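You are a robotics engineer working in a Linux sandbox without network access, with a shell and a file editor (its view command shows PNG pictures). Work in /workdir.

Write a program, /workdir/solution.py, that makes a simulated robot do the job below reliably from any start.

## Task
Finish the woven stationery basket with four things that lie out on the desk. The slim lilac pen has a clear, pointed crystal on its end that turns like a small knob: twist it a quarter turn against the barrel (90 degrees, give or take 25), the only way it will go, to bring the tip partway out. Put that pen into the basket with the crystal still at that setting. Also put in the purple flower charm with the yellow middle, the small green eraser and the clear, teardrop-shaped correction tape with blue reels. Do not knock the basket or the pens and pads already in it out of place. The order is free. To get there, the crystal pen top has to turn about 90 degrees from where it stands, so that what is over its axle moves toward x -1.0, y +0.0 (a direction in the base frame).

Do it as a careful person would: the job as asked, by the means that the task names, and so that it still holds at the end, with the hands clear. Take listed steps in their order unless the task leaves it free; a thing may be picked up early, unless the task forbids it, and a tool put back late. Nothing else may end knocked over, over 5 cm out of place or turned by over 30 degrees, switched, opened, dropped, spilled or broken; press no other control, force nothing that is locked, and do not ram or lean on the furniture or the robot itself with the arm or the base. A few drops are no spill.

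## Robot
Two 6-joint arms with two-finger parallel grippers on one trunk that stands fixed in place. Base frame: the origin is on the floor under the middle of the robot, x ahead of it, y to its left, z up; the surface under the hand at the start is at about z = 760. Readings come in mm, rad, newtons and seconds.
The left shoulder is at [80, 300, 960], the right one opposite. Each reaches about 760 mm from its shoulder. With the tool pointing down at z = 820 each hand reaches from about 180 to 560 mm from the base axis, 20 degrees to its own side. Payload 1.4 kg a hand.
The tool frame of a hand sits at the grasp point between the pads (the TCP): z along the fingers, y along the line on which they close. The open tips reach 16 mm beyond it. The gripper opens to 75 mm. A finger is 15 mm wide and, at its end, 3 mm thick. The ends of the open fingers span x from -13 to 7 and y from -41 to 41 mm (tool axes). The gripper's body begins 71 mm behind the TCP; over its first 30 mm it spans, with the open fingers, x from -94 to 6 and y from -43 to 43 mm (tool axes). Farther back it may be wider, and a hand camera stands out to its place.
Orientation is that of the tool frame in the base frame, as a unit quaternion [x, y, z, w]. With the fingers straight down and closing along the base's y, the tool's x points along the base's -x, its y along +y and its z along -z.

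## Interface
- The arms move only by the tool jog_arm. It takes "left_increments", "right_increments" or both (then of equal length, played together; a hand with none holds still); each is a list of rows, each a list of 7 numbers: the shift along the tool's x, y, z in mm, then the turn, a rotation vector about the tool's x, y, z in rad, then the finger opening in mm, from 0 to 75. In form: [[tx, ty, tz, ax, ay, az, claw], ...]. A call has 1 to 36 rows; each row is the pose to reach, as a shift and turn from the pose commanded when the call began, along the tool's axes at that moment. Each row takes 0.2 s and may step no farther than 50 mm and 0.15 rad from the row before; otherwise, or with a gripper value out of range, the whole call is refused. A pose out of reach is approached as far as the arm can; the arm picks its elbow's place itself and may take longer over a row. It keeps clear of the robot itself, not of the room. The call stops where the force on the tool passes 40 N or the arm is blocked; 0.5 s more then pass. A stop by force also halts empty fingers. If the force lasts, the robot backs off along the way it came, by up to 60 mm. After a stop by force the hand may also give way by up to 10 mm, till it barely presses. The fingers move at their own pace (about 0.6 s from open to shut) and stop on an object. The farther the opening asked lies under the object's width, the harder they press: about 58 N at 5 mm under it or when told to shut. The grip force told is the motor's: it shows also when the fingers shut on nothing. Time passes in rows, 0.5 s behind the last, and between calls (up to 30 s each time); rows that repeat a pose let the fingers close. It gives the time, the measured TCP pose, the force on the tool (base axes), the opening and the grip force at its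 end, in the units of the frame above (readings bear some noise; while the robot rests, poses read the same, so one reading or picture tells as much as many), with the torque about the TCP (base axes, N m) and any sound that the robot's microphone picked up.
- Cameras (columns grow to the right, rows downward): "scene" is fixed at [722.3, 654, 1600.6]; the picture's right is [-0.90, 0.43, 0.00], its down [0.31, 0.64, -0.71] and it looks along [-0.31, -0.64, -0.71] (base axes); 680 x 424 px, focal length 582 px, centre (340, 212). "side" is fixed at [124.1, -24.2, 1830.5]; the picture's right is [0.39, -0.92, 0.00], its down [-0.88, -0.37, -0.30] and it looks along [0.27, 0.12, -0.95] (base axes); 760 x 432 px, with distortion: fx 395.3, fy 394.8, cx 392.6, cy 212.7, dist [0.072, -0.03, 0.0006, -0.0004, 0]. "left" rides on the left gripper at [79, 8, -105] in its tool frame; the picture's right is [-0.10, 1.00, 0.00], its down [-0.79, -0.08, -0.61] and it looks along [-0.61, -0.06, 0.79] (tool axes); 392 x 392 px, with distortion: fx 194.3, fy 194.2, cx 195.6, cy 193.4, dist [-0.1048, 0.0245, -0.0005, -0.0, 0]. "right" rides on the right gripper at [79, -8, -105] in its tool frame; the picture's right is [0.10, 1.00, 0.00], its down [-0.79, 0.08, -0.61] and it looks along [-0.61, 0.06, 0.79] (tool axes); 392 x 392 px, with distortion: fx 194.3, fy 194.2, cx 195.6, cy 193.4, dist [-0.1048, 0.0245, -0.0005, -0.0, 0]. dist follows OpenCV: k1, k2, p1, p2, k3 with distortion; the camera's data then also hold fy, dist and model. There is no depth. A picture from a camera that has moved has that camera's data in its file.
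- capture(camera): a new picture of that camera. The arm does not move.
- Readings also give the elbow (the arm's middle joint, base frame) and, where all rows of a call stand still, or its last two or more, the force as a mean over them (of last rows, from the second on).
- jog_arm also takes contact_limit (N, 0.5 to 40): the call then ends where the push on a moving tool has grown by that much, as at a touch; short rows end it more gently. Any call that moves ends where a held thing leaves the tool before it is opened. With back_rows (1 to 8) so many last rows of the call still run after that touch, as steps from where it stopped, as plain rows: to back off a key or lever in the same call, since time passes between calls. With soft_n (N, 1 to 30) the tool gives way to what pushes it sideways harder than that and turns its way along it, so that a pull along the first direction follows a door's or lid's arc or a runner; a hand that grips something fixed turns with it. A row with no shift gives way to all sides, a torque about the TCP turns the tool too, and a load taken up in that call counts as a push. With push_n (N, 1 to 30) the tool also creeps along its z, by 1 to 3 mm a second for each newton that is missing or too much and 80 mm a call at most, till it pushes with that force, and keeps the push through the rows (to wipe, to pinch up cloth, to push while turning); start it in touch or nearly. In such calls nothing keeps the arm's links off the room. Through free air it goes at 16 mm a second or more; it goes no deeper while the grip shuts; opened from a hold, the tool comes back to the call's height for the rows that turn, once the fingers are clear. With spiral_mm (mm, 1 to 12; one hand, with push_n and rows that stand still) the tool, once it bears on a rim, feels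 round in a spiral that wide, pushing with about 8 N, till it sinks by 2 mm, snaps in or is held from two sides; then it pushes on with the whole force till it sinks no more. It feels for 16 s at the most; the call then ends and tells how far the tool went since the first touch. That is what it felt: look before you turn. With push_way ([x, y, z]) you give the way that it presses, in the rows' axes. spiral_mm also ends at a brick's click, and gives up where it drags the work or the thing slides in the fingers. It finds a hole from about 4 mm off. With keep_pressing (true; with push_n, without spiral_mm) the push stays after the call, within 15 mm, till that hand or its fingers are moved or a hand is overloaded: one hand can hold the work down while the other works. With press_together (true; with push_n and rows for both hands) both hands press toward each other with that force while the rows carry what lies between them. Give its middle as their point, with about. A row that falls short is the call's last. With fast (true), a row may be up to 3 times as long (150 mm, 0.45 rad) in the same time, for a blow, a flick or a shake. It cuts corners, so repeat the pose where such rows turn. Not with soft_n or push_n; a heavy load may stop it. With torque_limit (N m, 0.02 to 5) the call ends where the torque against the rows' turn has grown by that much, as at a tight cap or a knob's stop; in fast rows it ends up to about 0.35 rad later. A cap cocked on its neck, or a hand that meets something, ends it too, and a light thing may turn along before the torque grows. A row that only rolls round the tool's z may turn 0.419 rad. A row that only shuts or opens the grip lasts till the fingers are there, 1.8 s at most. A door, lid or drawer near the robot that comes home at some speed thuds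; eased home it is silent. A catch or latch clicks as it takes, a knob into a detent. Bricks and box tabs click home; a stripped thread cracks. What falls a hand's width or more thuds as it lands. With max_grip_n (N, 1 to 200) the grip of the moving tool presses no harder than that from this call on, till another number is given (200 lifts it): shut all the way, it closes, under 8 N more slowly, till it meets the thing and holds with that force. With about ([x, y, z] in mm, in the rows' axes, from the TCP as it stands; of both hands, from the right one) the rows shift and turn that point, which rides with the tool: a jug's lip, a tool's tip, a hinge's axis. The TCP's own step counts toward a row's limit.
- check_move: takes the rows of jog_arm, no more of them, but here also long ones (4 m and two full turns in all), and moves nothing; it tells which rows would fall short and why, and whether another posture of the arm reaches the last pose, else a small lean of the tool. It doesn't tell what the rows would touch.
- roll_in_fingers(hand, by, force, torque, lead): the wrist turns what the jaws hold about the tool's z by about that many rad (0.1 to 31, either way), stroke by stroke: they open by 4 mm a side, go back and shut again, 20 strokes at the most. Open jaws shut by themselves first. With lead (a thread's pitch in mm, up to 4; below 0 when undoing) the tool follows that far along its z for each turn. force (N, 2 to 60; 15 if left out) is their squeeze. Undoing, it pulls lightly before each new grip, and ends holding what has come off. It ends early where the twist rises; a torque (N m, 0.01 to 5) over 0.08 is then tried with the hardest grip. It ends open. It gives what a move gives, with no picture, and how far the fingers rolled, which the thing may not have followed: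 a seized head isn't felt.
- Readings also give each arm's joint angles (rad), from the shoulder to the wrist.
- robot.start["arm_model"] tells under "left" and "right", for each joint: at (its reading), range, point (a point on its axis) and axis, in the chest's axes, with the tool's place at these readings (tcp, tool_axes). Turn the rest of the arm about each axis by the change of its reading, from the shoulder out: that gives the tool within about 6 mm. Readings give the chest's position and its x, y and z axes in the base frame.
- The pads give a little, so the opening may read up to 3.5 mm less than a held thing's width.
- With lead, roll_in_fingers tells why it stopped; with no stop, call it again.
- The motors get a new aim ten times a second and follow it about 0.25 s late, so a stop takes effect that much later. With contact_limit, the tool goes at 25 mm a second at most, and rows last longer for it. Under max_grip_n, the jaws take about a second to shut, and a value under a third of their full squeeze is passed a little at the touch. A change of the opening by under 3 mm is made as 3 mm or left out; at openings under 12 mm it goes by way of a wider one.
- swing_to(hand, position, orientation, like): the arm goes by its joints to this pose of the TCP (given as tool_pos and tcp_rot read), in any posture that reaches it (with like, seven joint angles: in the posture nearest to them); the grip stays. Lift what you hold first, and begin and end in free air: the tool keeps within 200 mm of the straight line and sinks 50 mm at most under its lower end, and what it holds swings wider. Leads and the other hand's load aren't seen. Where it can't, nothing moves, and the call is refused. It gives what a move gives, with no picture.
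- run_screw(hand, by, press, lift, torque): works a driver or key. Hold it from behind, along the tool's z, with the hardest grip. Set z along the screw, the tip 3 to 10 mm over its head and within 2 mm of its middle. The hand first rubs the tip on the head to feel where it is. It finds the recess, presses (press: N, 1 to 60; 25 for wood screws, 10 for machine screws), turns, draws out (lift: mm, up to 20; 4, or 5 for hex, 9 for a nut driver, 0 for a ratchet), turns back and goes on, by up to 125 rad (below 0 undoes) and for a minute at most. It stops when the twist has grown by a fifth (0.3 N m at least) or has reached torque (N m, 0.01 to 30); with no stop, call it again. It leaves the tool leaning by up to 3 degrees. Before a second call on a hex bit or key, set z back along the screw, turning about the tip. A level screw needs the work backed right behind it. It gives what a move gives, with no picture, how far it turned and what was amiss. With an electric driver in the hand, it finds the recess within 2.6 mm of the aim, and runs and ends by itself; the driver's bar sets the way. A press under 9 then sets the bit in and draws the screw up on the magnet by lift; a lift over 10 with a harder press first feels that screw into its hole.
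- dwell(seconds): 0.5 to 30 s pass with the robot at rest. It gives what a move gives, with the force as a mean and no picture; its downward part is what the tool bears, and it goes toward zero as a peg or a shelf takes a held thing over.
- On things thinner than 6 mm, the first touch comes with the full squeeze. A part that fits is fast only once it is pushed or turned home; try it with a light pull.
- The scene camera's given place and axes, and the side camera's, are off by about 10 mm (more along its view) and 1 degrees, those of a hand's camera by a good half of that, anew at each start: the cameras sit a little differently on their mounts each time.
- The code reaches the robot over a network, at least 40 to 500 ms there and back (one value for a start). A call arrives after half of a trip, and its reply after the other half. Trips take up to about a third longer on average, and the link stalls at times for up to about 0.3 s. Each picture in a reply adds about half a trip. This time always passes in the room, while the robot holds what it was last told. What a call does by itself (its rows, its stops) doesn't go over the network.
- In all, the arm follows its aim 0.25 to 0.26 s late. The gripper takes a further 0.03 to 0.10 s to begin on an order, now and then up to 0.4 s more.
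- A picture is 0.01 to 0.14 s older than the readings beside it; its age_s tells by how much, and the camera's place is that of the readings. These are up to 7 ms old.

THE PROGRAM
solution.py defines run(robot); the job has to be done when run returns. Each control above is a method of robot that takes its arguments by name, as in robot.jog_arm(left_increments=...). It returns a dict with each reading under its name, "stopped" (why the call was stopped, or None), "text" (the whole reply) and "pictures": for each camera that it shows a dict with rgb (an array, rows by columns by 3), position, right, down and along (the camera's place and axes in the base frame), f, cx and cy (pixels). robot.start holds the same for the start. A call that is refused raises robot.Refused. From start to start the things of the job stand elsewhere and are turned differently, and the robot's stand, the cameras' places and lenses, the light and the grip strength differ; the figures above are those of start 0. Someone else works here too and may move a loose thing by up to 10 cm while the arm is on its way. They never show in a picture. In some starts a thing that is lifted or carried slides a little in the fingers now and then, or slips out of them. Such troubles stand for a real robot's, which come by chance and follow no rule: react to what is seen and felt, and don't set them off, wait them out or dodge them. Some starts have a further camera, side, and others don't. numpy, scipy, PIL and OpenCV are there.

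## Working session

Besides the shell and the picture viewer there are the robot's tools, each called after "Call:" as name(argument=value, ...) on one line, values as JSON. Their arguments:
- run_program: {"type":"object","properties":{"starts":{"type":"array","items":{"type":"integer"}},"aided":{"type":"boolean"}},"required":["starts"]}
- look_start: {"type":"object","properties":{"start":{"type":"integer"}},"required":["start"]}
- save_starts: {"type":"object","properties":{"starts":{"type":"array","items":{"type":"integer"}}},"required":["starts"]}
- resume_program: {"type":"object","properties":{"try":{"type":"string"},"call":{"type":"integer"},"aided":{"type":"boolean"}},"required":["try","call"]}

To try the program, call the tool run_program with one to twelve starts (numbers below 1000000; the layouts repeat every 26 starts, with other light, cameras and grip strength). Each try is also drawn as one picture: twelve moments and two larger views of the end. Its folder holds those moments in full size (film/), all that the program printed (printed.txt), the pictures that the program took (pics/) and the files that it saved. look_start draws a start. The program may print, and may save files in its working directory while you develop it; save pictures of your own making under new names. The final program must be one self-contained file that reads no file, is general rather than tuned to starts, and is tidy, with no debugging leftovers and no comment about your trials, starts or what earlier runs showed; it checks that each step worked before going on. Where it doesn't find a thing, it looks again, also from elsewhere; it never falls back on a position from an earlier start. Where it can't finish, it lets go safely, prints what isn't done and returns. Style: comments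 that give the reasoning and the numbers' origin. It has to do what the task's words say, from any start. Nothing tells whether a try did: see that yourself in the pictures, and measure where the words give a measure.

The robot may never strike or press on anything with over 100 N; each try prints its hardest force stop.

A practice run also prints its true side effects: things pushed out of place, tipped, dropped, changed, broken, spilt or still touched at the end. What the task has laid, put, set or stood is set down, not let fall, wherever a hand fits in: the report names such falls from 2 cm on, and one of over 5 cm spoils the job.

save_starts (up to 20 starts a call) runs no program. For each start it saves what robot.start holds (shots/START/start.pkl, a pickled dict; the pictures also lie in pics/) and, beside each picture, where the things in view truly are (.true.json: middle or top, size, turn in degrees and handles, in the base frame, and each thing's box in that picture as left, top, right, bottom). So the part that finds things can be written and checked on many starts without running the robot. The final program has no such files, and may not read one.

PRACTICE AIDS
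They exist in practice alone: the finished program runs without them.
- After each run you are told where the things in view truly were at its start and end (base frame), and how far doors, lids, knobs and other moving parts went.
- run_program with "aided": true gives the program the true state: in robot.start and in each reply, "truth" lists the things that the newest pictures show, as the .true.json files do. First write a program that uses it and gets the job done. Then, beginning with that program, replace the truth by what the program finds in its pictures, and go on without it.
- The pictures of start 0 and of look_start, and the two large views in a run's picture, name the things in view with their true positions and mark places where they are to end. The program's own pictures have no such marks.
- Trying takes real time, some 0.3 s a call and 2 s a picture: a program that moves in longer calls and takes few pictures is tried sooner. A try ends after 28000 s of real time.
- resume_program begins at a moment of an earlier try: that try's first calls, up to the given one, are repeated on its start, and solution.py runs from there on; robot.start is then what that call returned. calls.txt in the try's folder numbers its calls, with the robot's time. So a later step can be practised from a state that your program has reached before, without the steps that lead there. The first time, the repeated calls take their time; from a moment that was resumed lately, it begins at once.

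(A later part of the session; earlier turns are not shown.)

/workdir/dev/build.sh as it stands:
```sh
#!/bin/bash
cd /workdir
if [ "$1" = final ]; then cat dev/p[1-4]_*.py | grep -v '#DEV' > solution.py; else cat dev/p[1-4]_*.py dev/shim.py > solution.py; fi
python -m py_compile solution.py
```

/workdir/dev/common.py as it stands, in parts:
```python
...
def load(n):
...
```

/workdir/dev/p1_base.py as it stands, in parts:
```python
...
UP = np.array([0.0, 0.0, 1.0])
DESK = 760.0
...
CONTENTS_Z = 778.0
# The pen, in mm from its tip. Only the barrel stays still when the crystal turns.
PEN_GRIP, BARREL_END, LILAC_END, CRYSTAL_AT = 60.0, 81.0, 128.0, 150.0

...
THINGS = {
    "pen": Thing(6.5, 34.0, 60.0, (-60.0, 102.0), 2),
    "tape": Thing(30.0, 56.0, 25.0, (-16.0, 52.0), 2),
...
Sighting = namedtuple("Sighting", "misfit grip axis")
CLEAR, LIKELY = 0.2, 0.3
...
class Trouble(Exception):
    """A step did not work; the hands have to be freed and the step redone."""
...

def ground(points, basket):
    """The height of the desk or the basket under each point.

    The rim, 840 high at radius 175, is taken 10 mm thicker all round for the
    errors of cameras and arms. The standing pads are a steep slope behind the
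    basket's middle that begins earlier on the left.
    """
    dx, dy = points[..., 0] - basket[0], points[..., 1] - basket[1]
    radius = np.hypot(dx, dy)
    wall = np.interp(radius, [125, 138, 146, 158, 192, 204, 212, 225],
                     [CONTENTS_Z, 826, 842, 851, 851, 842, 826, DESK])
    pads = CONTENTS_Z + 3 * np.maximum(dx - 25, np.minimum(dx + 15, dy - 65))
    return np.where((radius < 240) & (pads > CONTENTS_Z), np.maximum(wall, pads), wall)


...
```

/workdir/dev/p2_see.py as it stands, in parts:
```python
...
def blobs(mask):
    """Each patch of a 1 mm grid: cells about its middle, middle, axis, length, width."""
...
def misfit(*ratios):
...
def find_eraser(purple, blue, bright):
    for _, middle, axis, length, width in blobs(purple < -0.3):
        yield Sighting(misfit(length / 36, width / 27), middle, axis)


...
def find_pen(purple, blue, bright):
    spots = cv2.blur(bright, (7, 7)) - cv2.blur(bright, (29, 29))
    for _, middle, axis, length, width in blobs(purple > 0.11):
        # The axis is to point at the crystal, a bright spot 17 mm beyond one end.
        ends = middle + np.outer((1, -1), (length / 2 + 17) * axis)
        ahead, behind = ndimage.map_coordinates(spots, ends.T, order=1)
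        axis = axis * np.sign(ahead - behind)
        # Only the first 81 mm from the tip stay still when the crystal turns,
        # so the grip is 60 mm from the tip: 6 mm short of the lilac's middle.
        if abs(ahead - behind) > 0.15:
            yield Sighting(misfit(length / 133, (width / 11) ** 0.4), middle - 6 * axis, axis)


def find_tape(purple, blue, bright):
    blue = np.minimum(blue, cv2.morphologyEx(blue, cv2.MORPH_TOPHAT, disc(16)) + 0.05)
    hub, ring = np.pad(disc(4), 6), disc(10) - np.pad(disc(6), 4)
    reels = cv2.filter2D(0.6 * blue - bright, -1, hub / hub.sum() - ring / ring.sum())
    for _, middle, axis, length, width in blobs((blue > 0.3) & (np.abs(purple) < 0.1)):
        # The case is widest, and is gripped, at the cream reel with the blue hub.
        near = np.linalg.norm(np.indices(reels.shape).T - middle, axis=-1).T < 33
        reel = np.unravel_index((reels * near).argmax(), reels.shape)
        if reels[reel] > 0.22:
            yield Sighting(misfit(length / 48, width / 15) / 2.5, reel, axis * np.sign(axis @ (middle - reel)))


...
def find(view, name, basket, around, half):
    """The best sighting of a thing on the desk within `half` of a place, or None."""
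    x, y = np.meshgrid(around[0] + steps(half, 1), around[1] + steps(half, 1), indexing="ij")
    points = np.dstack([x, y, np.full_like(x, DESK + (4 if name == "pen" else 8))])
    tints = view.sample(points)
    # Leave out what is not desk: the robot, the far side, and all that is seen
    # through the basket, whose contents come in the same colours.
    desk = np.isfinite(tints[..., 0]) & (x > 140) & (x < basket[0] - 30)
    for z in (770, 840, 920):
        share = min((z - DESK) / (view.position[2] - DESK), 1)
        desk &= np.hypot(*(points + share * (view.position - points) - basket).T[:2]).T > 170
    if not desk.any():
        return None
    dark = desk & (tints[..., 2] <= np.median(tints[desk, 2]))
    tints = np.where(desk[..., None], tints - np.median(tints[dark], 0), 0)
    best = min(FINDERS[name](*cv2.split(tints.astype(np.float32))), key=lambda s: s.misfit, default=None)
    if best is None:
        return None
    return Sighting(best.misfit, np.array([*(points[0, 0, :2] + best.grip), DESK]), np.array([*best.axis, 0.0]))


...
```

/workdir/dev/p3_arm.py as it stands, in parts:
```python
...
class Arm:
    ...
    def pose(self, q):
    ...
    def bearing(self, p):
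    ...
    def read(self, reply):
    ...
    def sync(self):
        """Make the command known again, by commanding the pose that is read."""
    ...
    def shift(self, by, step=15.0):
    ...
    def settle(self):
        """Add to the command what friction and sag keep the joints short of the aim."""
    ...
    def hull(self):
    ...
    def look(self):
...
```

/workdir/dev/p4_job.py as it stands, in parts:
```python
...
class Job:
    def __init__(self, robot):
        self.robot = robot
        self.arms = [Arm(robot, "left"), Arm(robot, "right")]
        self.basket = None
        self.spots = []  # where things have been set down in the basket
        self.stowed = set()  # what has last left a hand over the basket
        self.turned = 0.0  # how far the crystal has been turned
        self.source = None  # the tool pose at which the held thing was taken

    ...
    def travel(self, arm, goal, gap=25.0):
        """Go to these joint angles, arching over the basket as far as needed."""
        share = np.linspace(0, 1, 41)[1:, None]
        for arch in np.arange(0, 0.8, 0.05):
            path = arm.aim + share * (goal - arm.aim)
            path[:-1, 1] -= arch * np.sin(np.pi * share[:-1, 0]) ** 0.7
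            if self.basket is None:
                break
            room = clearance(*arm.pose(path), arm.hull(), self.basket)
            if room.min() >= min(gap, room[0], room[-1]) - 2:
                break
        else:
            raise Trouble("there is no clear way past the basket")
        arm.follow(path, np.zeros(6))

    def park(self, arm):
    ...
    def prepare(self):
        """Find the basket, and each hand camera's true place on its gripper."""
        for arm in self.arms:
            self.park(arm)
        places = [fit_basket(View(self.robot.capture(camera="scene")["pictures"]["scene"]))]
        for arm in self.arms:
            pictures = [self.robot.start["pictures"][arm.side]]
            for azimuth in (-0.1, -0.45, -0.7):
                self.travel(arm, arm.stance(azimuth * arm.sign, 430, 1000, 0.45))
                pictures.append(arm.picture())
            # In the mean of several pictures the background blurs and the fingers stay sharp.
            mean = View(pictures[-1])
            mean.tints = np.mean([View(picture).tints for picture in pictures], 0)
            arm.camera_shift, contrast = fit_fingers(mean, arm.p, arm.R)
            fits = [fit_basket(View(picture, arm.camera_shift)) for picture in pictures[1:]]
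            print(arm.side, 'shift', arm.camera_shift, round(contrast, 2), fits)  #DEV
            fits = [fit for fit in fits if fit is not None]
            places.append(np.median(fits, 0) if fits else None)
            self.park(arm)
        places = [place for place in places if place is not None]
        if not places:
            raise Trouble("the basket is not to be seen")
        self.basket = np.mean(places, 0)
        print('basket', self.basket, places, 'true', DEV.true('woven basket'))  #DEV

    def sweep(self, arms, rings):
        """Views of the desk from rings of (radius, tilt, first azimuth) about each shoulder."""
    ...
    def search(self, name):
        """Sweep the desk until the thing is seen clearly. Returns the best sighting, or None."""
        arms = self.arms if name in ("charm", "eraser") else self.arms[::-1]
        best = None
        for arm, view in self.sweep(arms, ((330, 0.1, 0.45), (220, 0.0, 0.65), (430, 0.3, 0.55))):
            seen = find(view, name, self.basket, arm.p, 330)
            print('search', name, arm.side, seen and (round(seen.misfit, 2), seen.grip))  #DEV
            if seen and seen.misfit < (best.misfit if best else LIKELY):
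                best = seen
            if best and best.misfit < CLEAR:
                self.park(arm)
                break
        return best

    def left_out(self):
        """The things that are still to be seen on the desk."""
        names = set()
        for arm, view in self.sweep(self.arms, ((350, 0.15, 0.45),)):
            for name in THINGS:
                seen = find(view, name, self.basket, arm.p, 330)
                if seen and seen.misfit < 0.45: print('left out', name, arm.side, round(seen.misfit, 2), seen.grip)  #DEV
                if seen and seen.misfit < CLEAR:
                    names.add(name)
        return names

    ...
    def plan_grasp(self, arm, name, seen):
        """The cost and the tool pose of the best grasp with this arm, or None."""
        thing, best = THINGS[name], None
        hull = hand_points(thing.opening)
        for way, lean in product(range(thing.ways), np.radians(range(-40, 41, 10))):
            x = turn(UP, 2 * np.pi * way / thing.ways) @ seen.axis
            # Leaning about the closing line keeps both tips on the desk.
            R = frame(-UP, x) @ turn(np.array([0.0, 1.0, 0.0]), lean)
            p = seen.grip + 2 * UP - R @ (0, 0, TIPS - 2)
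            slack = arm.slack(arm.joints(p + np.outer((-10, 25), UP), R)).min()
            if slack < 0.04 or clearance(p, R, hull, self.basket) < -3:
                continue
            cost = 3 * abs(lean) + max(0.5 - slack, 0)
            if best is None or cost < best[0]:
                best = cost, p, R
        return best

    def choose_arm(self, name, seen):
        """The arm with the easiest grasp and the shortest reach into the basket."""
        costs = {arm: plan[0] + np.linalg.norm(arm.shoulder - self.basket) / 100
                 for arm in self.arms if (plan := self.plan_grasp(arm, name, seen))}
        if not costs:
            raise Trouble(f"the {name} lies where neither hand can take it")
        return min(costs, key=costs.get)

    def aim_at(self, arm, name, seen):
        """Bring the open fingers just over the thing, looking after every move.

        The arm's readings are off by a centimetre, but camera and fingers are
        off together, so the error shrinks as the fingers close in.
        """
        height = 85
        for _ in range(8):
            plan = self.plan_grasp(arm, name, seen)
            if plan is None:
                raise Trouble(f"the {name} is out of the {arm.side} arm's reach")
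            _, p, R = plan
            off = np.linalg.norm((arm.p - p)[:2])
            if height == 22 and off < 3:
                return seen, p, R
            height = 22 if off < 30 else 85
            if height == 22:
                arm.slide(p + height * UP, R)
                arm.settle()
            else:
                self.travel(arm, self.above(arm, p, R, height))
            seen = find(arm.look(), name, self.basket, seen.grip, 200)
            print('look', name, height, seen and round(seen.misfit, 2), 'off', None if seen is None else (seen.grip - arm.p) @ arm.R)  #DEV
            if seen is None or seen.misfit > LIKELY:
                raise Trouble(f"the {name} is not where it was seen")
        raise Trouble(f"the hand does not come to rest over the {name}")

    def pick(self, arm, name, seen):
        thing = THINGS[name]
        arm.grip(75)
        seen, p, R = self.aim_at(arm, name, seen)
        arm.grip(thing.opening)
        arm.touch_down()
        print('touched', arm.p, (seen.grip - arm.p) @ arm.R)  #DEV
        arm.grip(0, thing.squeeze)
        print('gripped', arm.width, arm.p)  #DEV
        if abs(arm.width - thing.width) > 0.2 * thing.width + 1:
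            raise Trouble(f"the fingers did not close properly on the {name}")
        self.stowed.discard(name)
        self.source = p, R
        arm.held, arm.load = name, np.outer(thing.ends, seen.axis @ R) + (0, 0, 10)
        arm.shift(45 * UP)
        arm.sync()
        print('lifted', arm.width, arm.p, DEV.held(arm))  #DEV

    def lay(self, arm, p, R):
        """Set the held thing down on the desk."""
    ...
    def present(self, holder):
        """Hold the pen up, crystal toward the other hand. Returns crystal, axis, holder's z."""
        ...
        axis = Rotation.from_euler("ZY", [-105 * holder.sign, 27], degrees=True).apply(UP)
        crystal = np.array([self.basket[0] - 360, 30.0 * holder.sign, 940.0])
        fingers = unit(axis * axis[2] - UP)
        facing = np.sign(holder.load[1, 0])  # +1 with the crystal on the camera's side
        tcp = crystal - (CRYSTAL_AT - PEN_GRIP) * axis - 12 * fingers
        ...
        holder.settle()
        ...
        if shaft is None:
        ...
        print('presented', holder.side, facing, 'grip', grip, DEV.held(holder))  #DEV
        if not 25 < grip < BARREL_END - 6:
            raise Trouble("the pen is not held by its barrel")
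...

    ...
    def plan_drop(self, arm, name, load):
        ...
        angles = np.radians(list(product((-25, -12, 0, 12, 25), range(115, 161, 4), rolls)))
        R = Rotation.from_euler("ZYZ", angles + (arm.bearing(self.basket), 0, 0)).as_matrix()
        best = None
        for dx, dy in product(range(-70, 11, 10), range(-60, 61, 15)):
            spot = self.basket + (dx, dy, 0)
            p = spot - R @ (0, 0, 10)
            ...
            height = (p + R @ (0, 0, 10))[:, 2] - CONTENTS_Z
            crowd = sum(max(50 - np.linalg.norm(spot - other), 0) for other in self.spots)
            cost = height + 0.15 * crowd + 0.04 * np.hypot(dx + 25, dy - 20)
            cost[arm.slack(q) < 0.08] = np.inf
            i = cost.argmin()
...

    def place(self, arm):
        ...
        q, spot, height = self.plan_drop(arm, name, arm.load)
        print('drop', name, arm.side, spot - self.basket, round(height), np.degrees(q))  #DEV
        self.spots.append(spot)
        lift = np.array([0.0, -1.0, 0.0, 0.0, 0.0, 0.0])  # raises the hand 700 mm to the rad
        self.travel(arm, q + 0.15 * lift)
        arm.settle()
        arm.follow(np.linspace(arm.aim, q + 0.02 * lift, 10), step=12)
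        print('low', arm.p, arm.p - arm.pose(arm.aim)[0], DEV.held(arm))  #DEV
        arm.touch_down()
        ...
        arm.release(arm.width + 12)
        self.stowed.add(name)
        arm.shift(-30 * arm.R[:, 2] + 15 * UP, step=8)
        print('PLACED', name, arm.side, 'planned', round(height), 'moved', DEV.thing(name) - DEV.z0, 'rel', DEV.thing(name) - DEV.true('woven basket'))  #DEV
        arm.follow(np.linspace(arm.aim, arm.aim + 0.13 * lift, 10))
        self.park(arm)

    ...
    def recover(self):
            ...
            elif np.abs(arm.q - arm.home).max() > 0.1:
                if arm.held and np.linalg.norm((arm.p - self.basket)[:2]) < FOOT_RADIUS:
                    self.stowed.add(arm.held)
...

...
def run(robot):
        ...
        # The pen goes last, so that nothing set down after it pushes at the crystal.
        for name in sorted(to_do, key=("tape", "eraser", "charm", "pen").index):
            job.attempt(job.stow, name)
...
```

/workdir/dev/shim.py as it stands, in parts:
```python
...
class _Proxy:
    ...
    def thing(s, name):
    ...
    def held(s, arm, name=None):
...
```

View /workdir/view/fp.png

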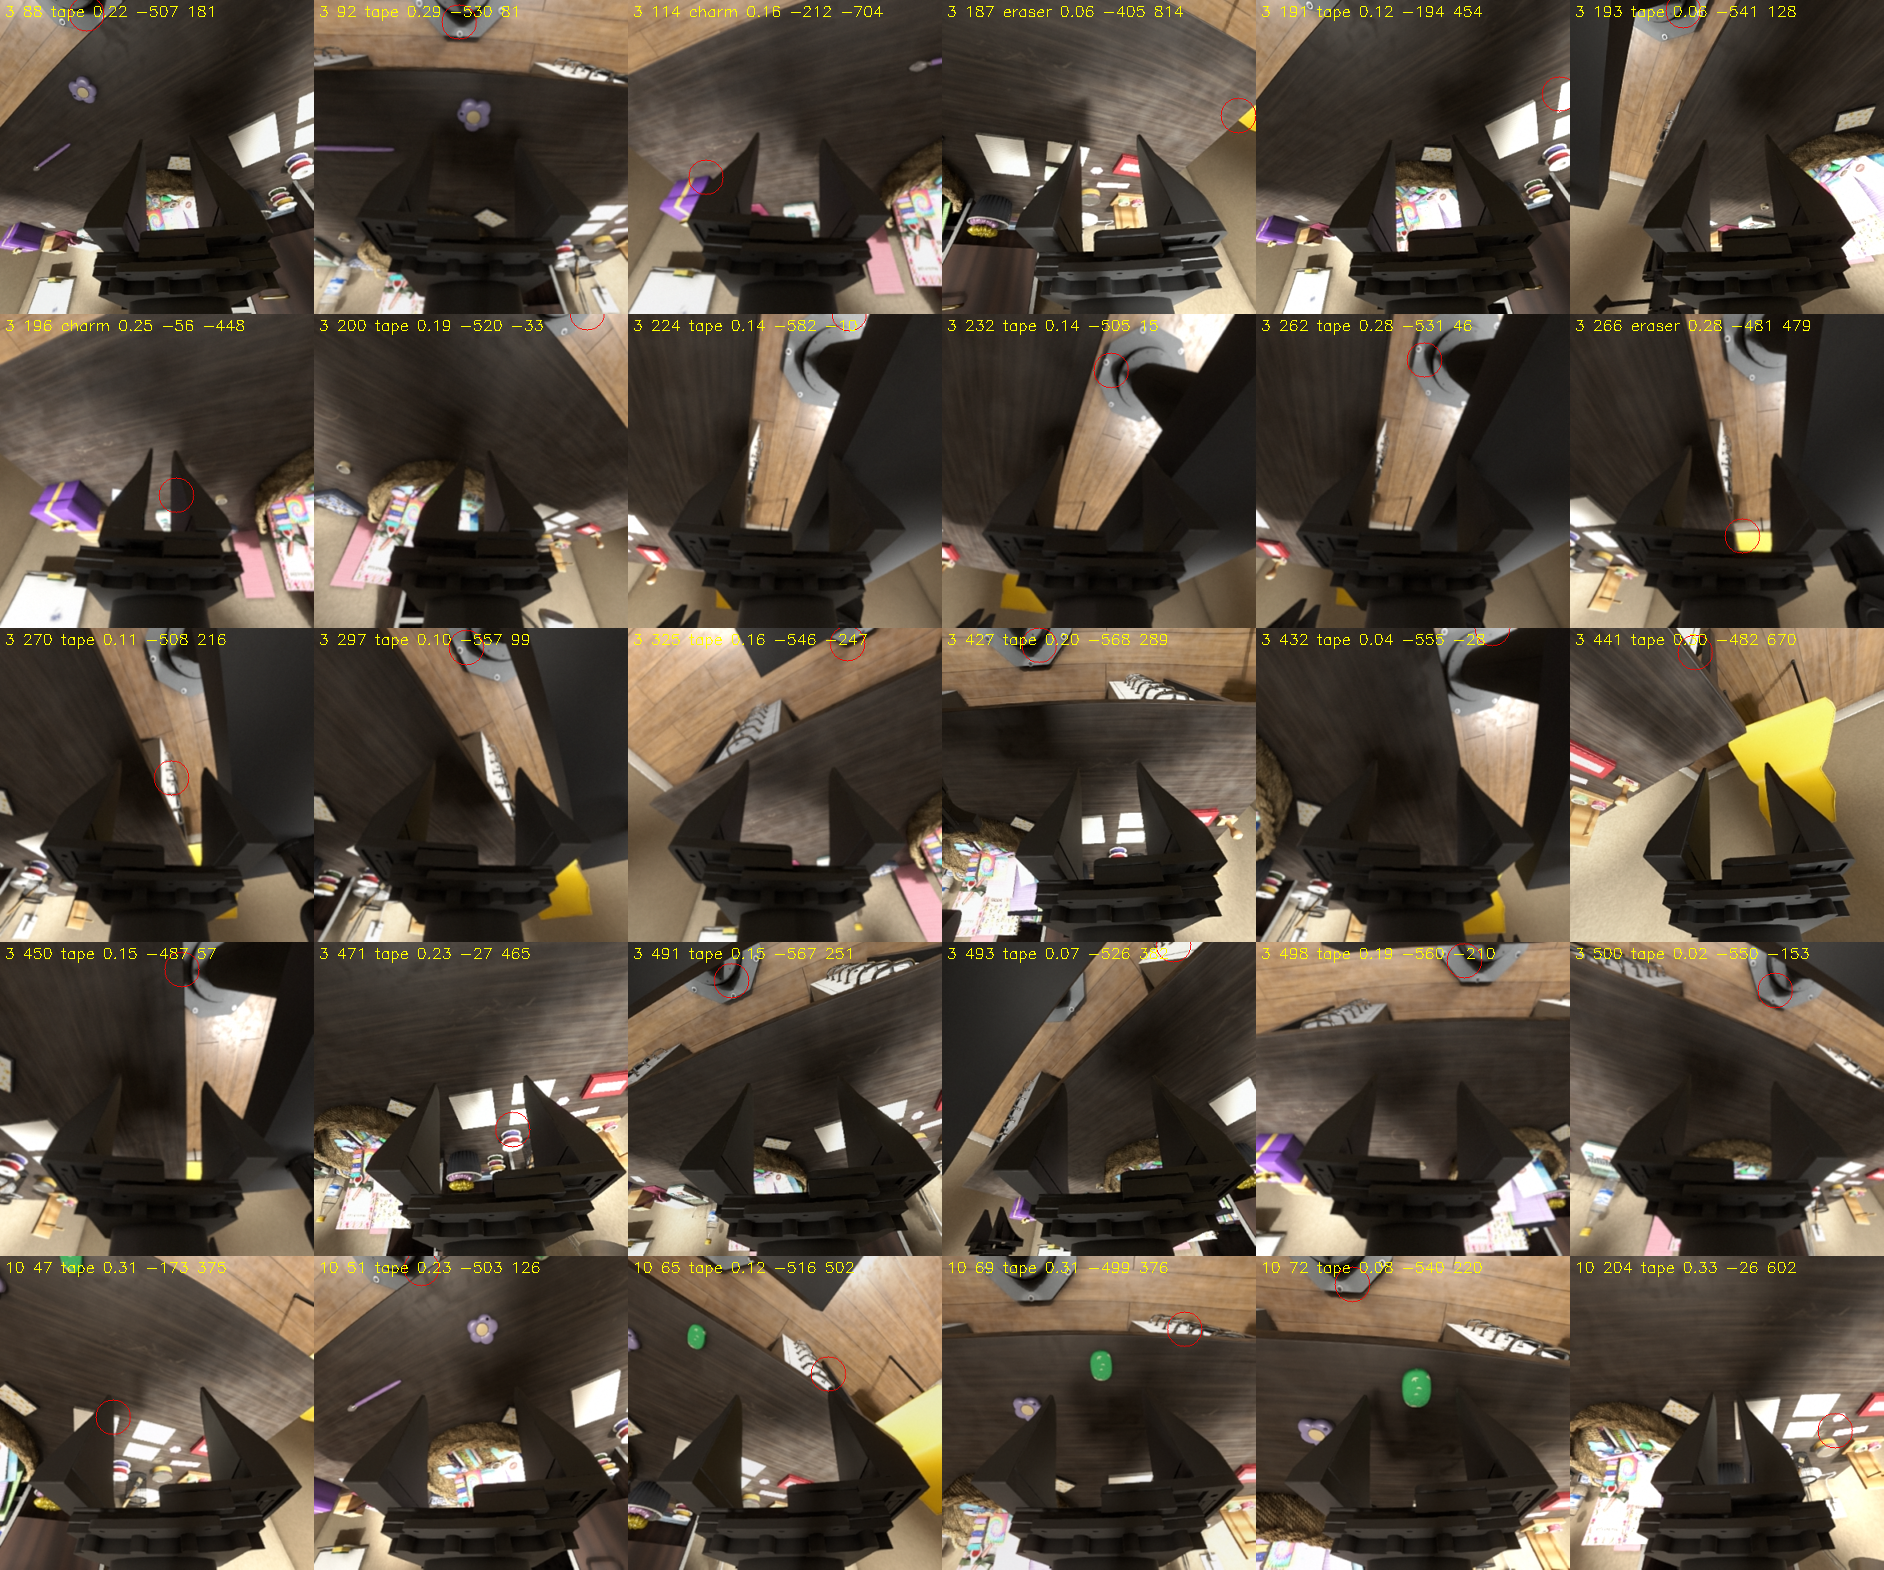

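```bash
cd /workdir/dev; cat > t18.py <<'E'
from ev import *
R=pickle.load(open('/tmp/cands.pkl','rb'))
for x in R:
    if (not x['ok'] and ((x['n']=='tape' and x['blue']>0.42) or x['n'] in('charm','pen'))) or (x['ok'] and x['m']>0.2):
        print(x['d'],x['i'],x['tag'][-20:],x['n'],x['ok'],*(f"{k}={x[k]:.2f}" for k in('m','valid','good','blue','dist')),x['rel'])
E
python t18.py; grep -E "^(search|look|Trying)" ../runs/013_start13/printed.txt | head -40
```

```text
013_start3 51 >aim_at>look>picture charm True m=0.32 valid=0.71 good=0.71 blue=0.39 dist=406.11 [-425.33   66.01]
013_start3 196 t>sweep>look>picture charm False m=0.25 valid=0.68 good=0.68 blue=0.23 dist=401.19 [ -56.02 -447.87]
013_start3 205 h>sweep>look>picture charm False m=0.13 valid=0.65 good=0.65 blue=0.22 dist=399.91 [ -72.59 -440.56]
013_start3 438 h>sweep>look>picture tape False m=0.29 valid=0.15 good=0.10 blue=0.45 dist=246.66 [-503.8  216.8]
013_start3 471 h>sweep>look>picture tape False m=0.29 valid=0.49 good=0.43 blue=0.44 dist=419.49 [-27.  463.8]
013_start10 49 h>sweep>look>picture eraser True m=0.25 valid=0.58 good=0.58 blue=0.67 dist=7.51 [-446.93  276.54]
013_start10 58 h>sweep>look>picture pen True m=0.22 valid=0.83 good=0.74 blue=0.37 dist=250.56 [-377.58 -100.65]
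013_start10 62 h>sweep>look>picture pen True m=0.34 valid=1.00 good=0.93 blue=0.32 dist=176.20 [-358.58  -78.17]
013_start10 72 >aim_at>look>picture charm True m=0.31 valid=1.00 good=1.00 blue=0.45 dist=175.25 [-393.68  153.49]
013_start10 74 >aim_at>look>picture charm True m=0.24 valid=1.00 good=1.00 blue=0.45 dist=178.74 [-390.28  154.98]
013_start10 122 h>sweep>look>picture charm False m=0.38 valid=0.71 good=0.71 blue=0.11 dist=384.25 [ -91.45 -486.37]
013_start10 124 h>sweep>look>picture pen True m=0.21 valid=0.85 good=0.75 blue=0.36 dist=251.39 [-377.85  -99.76]
013_start0 57 h>sweep>look>picture charm False m=0.25 valid=0.60 good=0.60 blue=0.21 dist=381.73 [ -44.14 -500.98]
013_start0 70 >aim_at>look>picture tape False m=0.22 valid=0.57 good=0.33 blue=0.45 dist=85.57 [-490.2  270.8]
013_start0 73 >aim_at>look>picture tape False m=0.17 valid=0.57 good=0.33 blue=0.72 dist=62.46 [-490.9  284.7]
013_start0 118 h>sweep>look>picture charm False m=0.22 valid=0.62 good=0.62 blue=0.23 dist=379.16 [ -45.3  -501.45]
013_start0 205 t>sweep>look>picture tape False m=0.20 valid=0.46 good=0.39 blue=0.42 dist=39.97 [-484.5   61.1]
013_start13 56 >aim_at>look>picture pen True m=0.25 valid=1.00 good=0.92 blue=0.40 dist=164.37 [-365.01 -109.35]
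013_start13 56 >aim_at>look>picture tape True m=0.34 valid=1.00 good=0.97 blue=0.61 dist=84.37 [-400.4 -224. ]
013_start13 111 >aim_at>look>picture charm False m=0.31 valid=0.65 good=0.62 blue=0.18 dist=374.64 [-480.07  309.85]
012_start2 22  stow>search>look tape True m=0.23 valid=0.64 good=0.64 blue=0.72 dist=60.70 [-379.4 -360.2]
012_start3 26  stow>pick>look charm True m=0.22 valid=1.00 good=1.00 blue=0.43 dist=269.95 [-412.98   90.42]
012_start3 30  stow>pick>look charm True m=0.33 valid=1.00 good=1.00 blue=0.39 dist=271.30 [-409.4    86.83]
012_start3 34  stow>pick>look charm True m=0.34 valid=1.00 good=1.00 blue=0.40 dist=275.13 [-409.16   87.29]
010_start2 22  stow>search>look tape True m=0.23 valid=0.64 good=0.64 blue=0.70 dist=60.38 [-379.3 -359.6]
010_start2 26  stow>pick>look charm True m=0.35 valid=1.00 good=1.00 blue=0.47 dist=313.86 [-278.58  132.78]
010_start2 103  stow>pick>look charm True m=0.21 valid=1.00 good=1.00 blue=0.44 dist=245.40 [-266.04   91.16]
010_start2 107  stow>pick>look charm True m=0.37 valid=0.65 good=0.65 blue=0.41 dist=244.19 [-259.37   98.18]
search tape right None
search tape right None
search tape right None
search tape right None
search tape left None
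search tape left None
search tape left None
search tape left None
search tape right (0.11, array([ 210.8, -287.6,  760. ]))
look tape 85 0.07 off [ -1.9  12.1 108.7]
look tape 22 0.07 off [ 3.2  2.6 38.4]
look tape 22 0.08 off [ 4.4 -0.8 39.2]
look tape 22 0.11 off [ 1.3  0.7 38.3]
search eraser left (0.11, array([395.4, 223.1, 760. ]))
look eraser 85 0.03 off [  8.6  -5.2 102.7]
look eraser 22 0.05 off [ 1.3  2.7 38.8]
search charm left (1.17, array([471.3, 650. , 760. ]))
search charm left (0.13, array([402.7,  90.6, 760. ]))
look charm 85 0.04 off [-17.   -3.9 106.8]
look charm 22 0.06 off [-3.9  1.1 37.8]
look charm 22 0.03 off [ 1.2  0.9 40.2]
Trying again: stopped in row 7 (right hand): the held thing left the tool; the commanded pose is now the measured one.
search charm left (1.18, array([469.6, 650.5, 760. ]))
search charm left (0.79, array([479.1, 593.1, 760. ]))
search charm left (0.15, array([332.4, -62.5, 760. ]))
look charm 85 0.02 off [-18.2   0.5 103.4]
look charm 22 0.02 off [-2.3  2.9 37.5]
look charm 22 0.03 off [-1.  -0.3 37.6]
search pen right None
search pen right (0.08, array([ 274.6, -166.9,  760. ]))
look pen 85 0.03 off [-26.4 -11.5 100. ]
look pen 22 0.03 off [-1.1  0.2 37.7]
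search tape right None
search tape right None
search tape right None
search tape right None
search tape left None
search tape left None
search tape left None
search tape left None
```

```bash
cd /workdir; python - <<'E'
s=open('dev/p1_base.py').read()
i=s.index('def ground(')
s=s[:i]+'''class Basket:
    def __init__(self, middle):
        self.middle = middle
        self.spots = []  # where things have been set down in it

    def ground(self, points):
        """The height of the desk or the basket under each point.

        The rim, 840 high at radius 175, is taken 10 mm thicker all round for
        the errors of cameras and arms. The standing pads are a steep slope
        behind the middle that begins earlier on the left.
        """
        dx, dy = points[..., 0] - self.middle[0], points[..., 1] - self.middle[1]
        radius = np.hypot(dx, dy)
        height = np.interp(radius, [125, 138, 146, 158, 192, 204, 212, 225],
                           [CONTENTS_Z, 826, 842, 851, 851, 842, 826, DESK])
        pads = 3 * np.maximum(dx - 25, np.minimum(dx + 15, dy - 65))
        height = np.where((radius < 240) & (pads > 0), np.maximum(height, CONTENTS_Z + pads), height)
        for spot in self.spots:
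            near = np.linalg.norm((points - spot)[..., :2], axis=-1) < 40
            height = np.where(near, np.maximum(height, CONTENTS_Z + 12), height)
        return height

    def clearance(self, p, R, hull):
        """How far the hull could sink from each pose before it meets something."""
        points = p[..., None, :] + hull @ np.swapaxes(R, -1, -2)
        return (points[..., 2] - self.ground(points)).min(-1)

'''
s=s.replace('= 60.0, 81.0, 128.0, 150.0','= 42.0, 81.0, 128.0, 150.0')
s=s.replace('(-60.0, 102.0), 2)','(-PEN_GRIP, 162.0 - PEN_GRIP), 2)')
open('dev/p1_base.py','w').write(s)

s=open('dev/p2_see.py').read()
s=s.replace('blobs(purple < -0.3)','blobs((purple < -0.3) & (blue > 0.1))')
s=s.replace('''        # Only the first 81 mm from the tip stay still when the crystal turns,
        # so the grip is 60 mm from the tip: 6 mm short of the lilac's middle.
        if abs(ahead - behind) > 0.15:
            yield Sighting(misfit(length / 133, (width / 11) ** 0.4), middle - 6 * axis, axis)
''','''        if abs(ahead - behind) > 0.15:
            grip = middle + (PEN_GRIP - LILAC_END / 2) * axis
            yield Sighting(misfit(length / 133, (width / 11) ** 0.4), grip, axis)
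''')
s=s.replace('''        if reels[reel] > 0.22:
''','''        if reels[reel] > 0.22 and blue[near].max() > 0.5:  # white paper reaches 0.4
''')
s=s.replace('''    # Leave out what is not desk: the robot, the far side, and all that is seen
    # through the basket, whose contents come in the same colours.
    desk = np.isfinite(tints[..., 0]) & (x > 140) & (x < basket[0] - 30)
''','''    # Leave out what lies beyond the desk's edge (480 mm before the basket's
    # middle), what is too far off to make out, and all that is seen through
    # the basket, whose contents come in the same colours.
    desk = np.isfinite(tints[..., 0]) & (np.hypot(x - view.position[0], y - view.position[1]) < 330)
    desk &= (basket[0] - 500 < x) & (x < basket[0] - 30) & (np.abs(y - basket[1]) < 600)
''')
open('dev/p2_see.py','w').write(s)

s=open('dev/p4_job.py').read()
s=s.replace('''        self.spots = []  # where things have been set down in the basket
''','''        self.misses = []  # where a thing seemed to be, but could not be taken
''')
s=s.replace('clearance(*arm.pose(path), arm.hull(), self.basket)','self.basket.clearance(*arm.pose(path), arm.hull())')
s=s.replace('clearance(p, R, hull, self.basket)','self.basket.clearance(p, R, hull)')
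s=s.replace('self.basket = np.mean(places, 0)','self.basket = Basket(np.mean(places, 0))')
s=s.replace("print('basket', self.basket,","print('basket', self.basket.middle,")
s=s.replace('name, self.basket, ','name, self.basket.middle, ')
s=s.replace('arm.shoulder - self.basket)','arm.shoulder - self.basket.middle)')
s=s.replace('self.basket[0] - 360','self.basket.middle[0] - 360')
s=s.replace('arm.bearing(self.basket)','arm.bearing(self.basket.middle)')
s=s.replace('spot = self.basket + (dx','spot = self.basket.middle + (dx')
s=s.replace('spot - self.basket,','spot - self.basket.middle,')
s=s.replace('(arm.p - self.basket)','(arm.p - self.basket.middle)')
s=s.replace('''            crowd = sum(max(50 - np.linalg.norm(spot - other), 0) for other in self.spots)
            cost = height + 0.15 * crowd + 0.04 * np.hypot(dx + 25, dy - 20)
''','''            cost = height + 0.04 * np.hypot(dx + 25, dy - 20)
''')
s=s.replace('''        self.spots.append(spot)
''','')
s=s.replace('''        arm.sync()
        arm.shift(8 * UP)  # takes the load off, which the joints' friction would keep
        print('eased', arm.p, DEV.held(arm))  #DEV
''','''        arm.sync()
''')
s=s.replace('''        self.stowed.add(name)
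        arm.shift(-30 * arm.R[:, 2] + 15 * UP, step=8)
''','''        self.stowed.add(name)
        # It slides off the lower finger, and so comes to lie a little farther on.
        self.basket.spots.append(arm.p + 25 * arm.R[:, 2])
        arm.shift(-35 * arm.R[:, 2] + 25 * UP, step=8)
''')
s=s.replace('''        self.travel(arm, q + 0.15 * lift)
        arm.settle()
''','''        self.travel(arm, q + 0.15 * lift)
        arm.settle()
        arm.look()  #DEV
''')
s=s.replace('''        print('lifted', arm.width''','''        arm.look()  #DEV
        print('lifted', arm.width''')
s=s.replace('np.outer(thing.ends, seen.axis @ R)','np.outer(np.linspace(*thing.ends, 5), seen.axis @ R)')
s=s.replace('holder.load[1, 0]','holder.load[-1, 0]')
s=s.replace('if not 25 < grip < BARREL_END - 6:','if not 20 < grip < BARREL_END - 15:  # a pad is 15 mm wide')
old=s[s.index('        best = None\n        for arm, view in self.sweep(arms'):s.index('    def left_out')]
s=s.replace(old,'''        best, least = None, 3 * CLEAR
        for arm, view in self.sweep(arms, ((330, 0.1, 0.45), (220, 0.0, 0.65), (430, 0.3, 0.55))):
            seen = find(view, name, self.basket.middle, arm.p, 330)
            if seen: print('search', name, arm.side, round(seen.misfit, 2), seen.grip)  #DEV
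            if seen and seen.misfit < LIKELY:
                doubt = seen.misfit + CLEAR * sum(np.linalg.norm(seen.grip - miss) < 40 for miss in self.misses)
                if doubt < least:
                    best, least = seen, doubt
            if least < CLEAR:
                self.park(arm)
                break
        return best

''')
s=s.replace('''        if not costs:
            raise''','''        if not costs:
            self.misses.append(seen.grip)
            raise''')
s=s.replace('''            seen = find(arm.look(), name, self.basket.middle, seen.grip, 200)
''','''            expected = seen.grip
            seen = find(arm.look(), name, self.basket.middle, expected, 200)
''')
s=s.replace('''                raise Trouble(f"the {name} is not where it was seen")''','''                self.misses.append(expected)
                raise Trouble(f"the {name} is not where it was seen")''')
s=s.replace('''key=("tape", "eraser", "charm", "pen").index''','''key=("charm", "tape", "eraser", "pen").index''')
open('dev/p4_job.py','w').write(s)
E
dev/build.sh; grep -n "self.basket\b[^.]" dev/p4_job.py
```

```text
7:        self.basket = None
21:            if self.basket is None:
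66:        self.basket = Basket(np.mean(places, 0))
```

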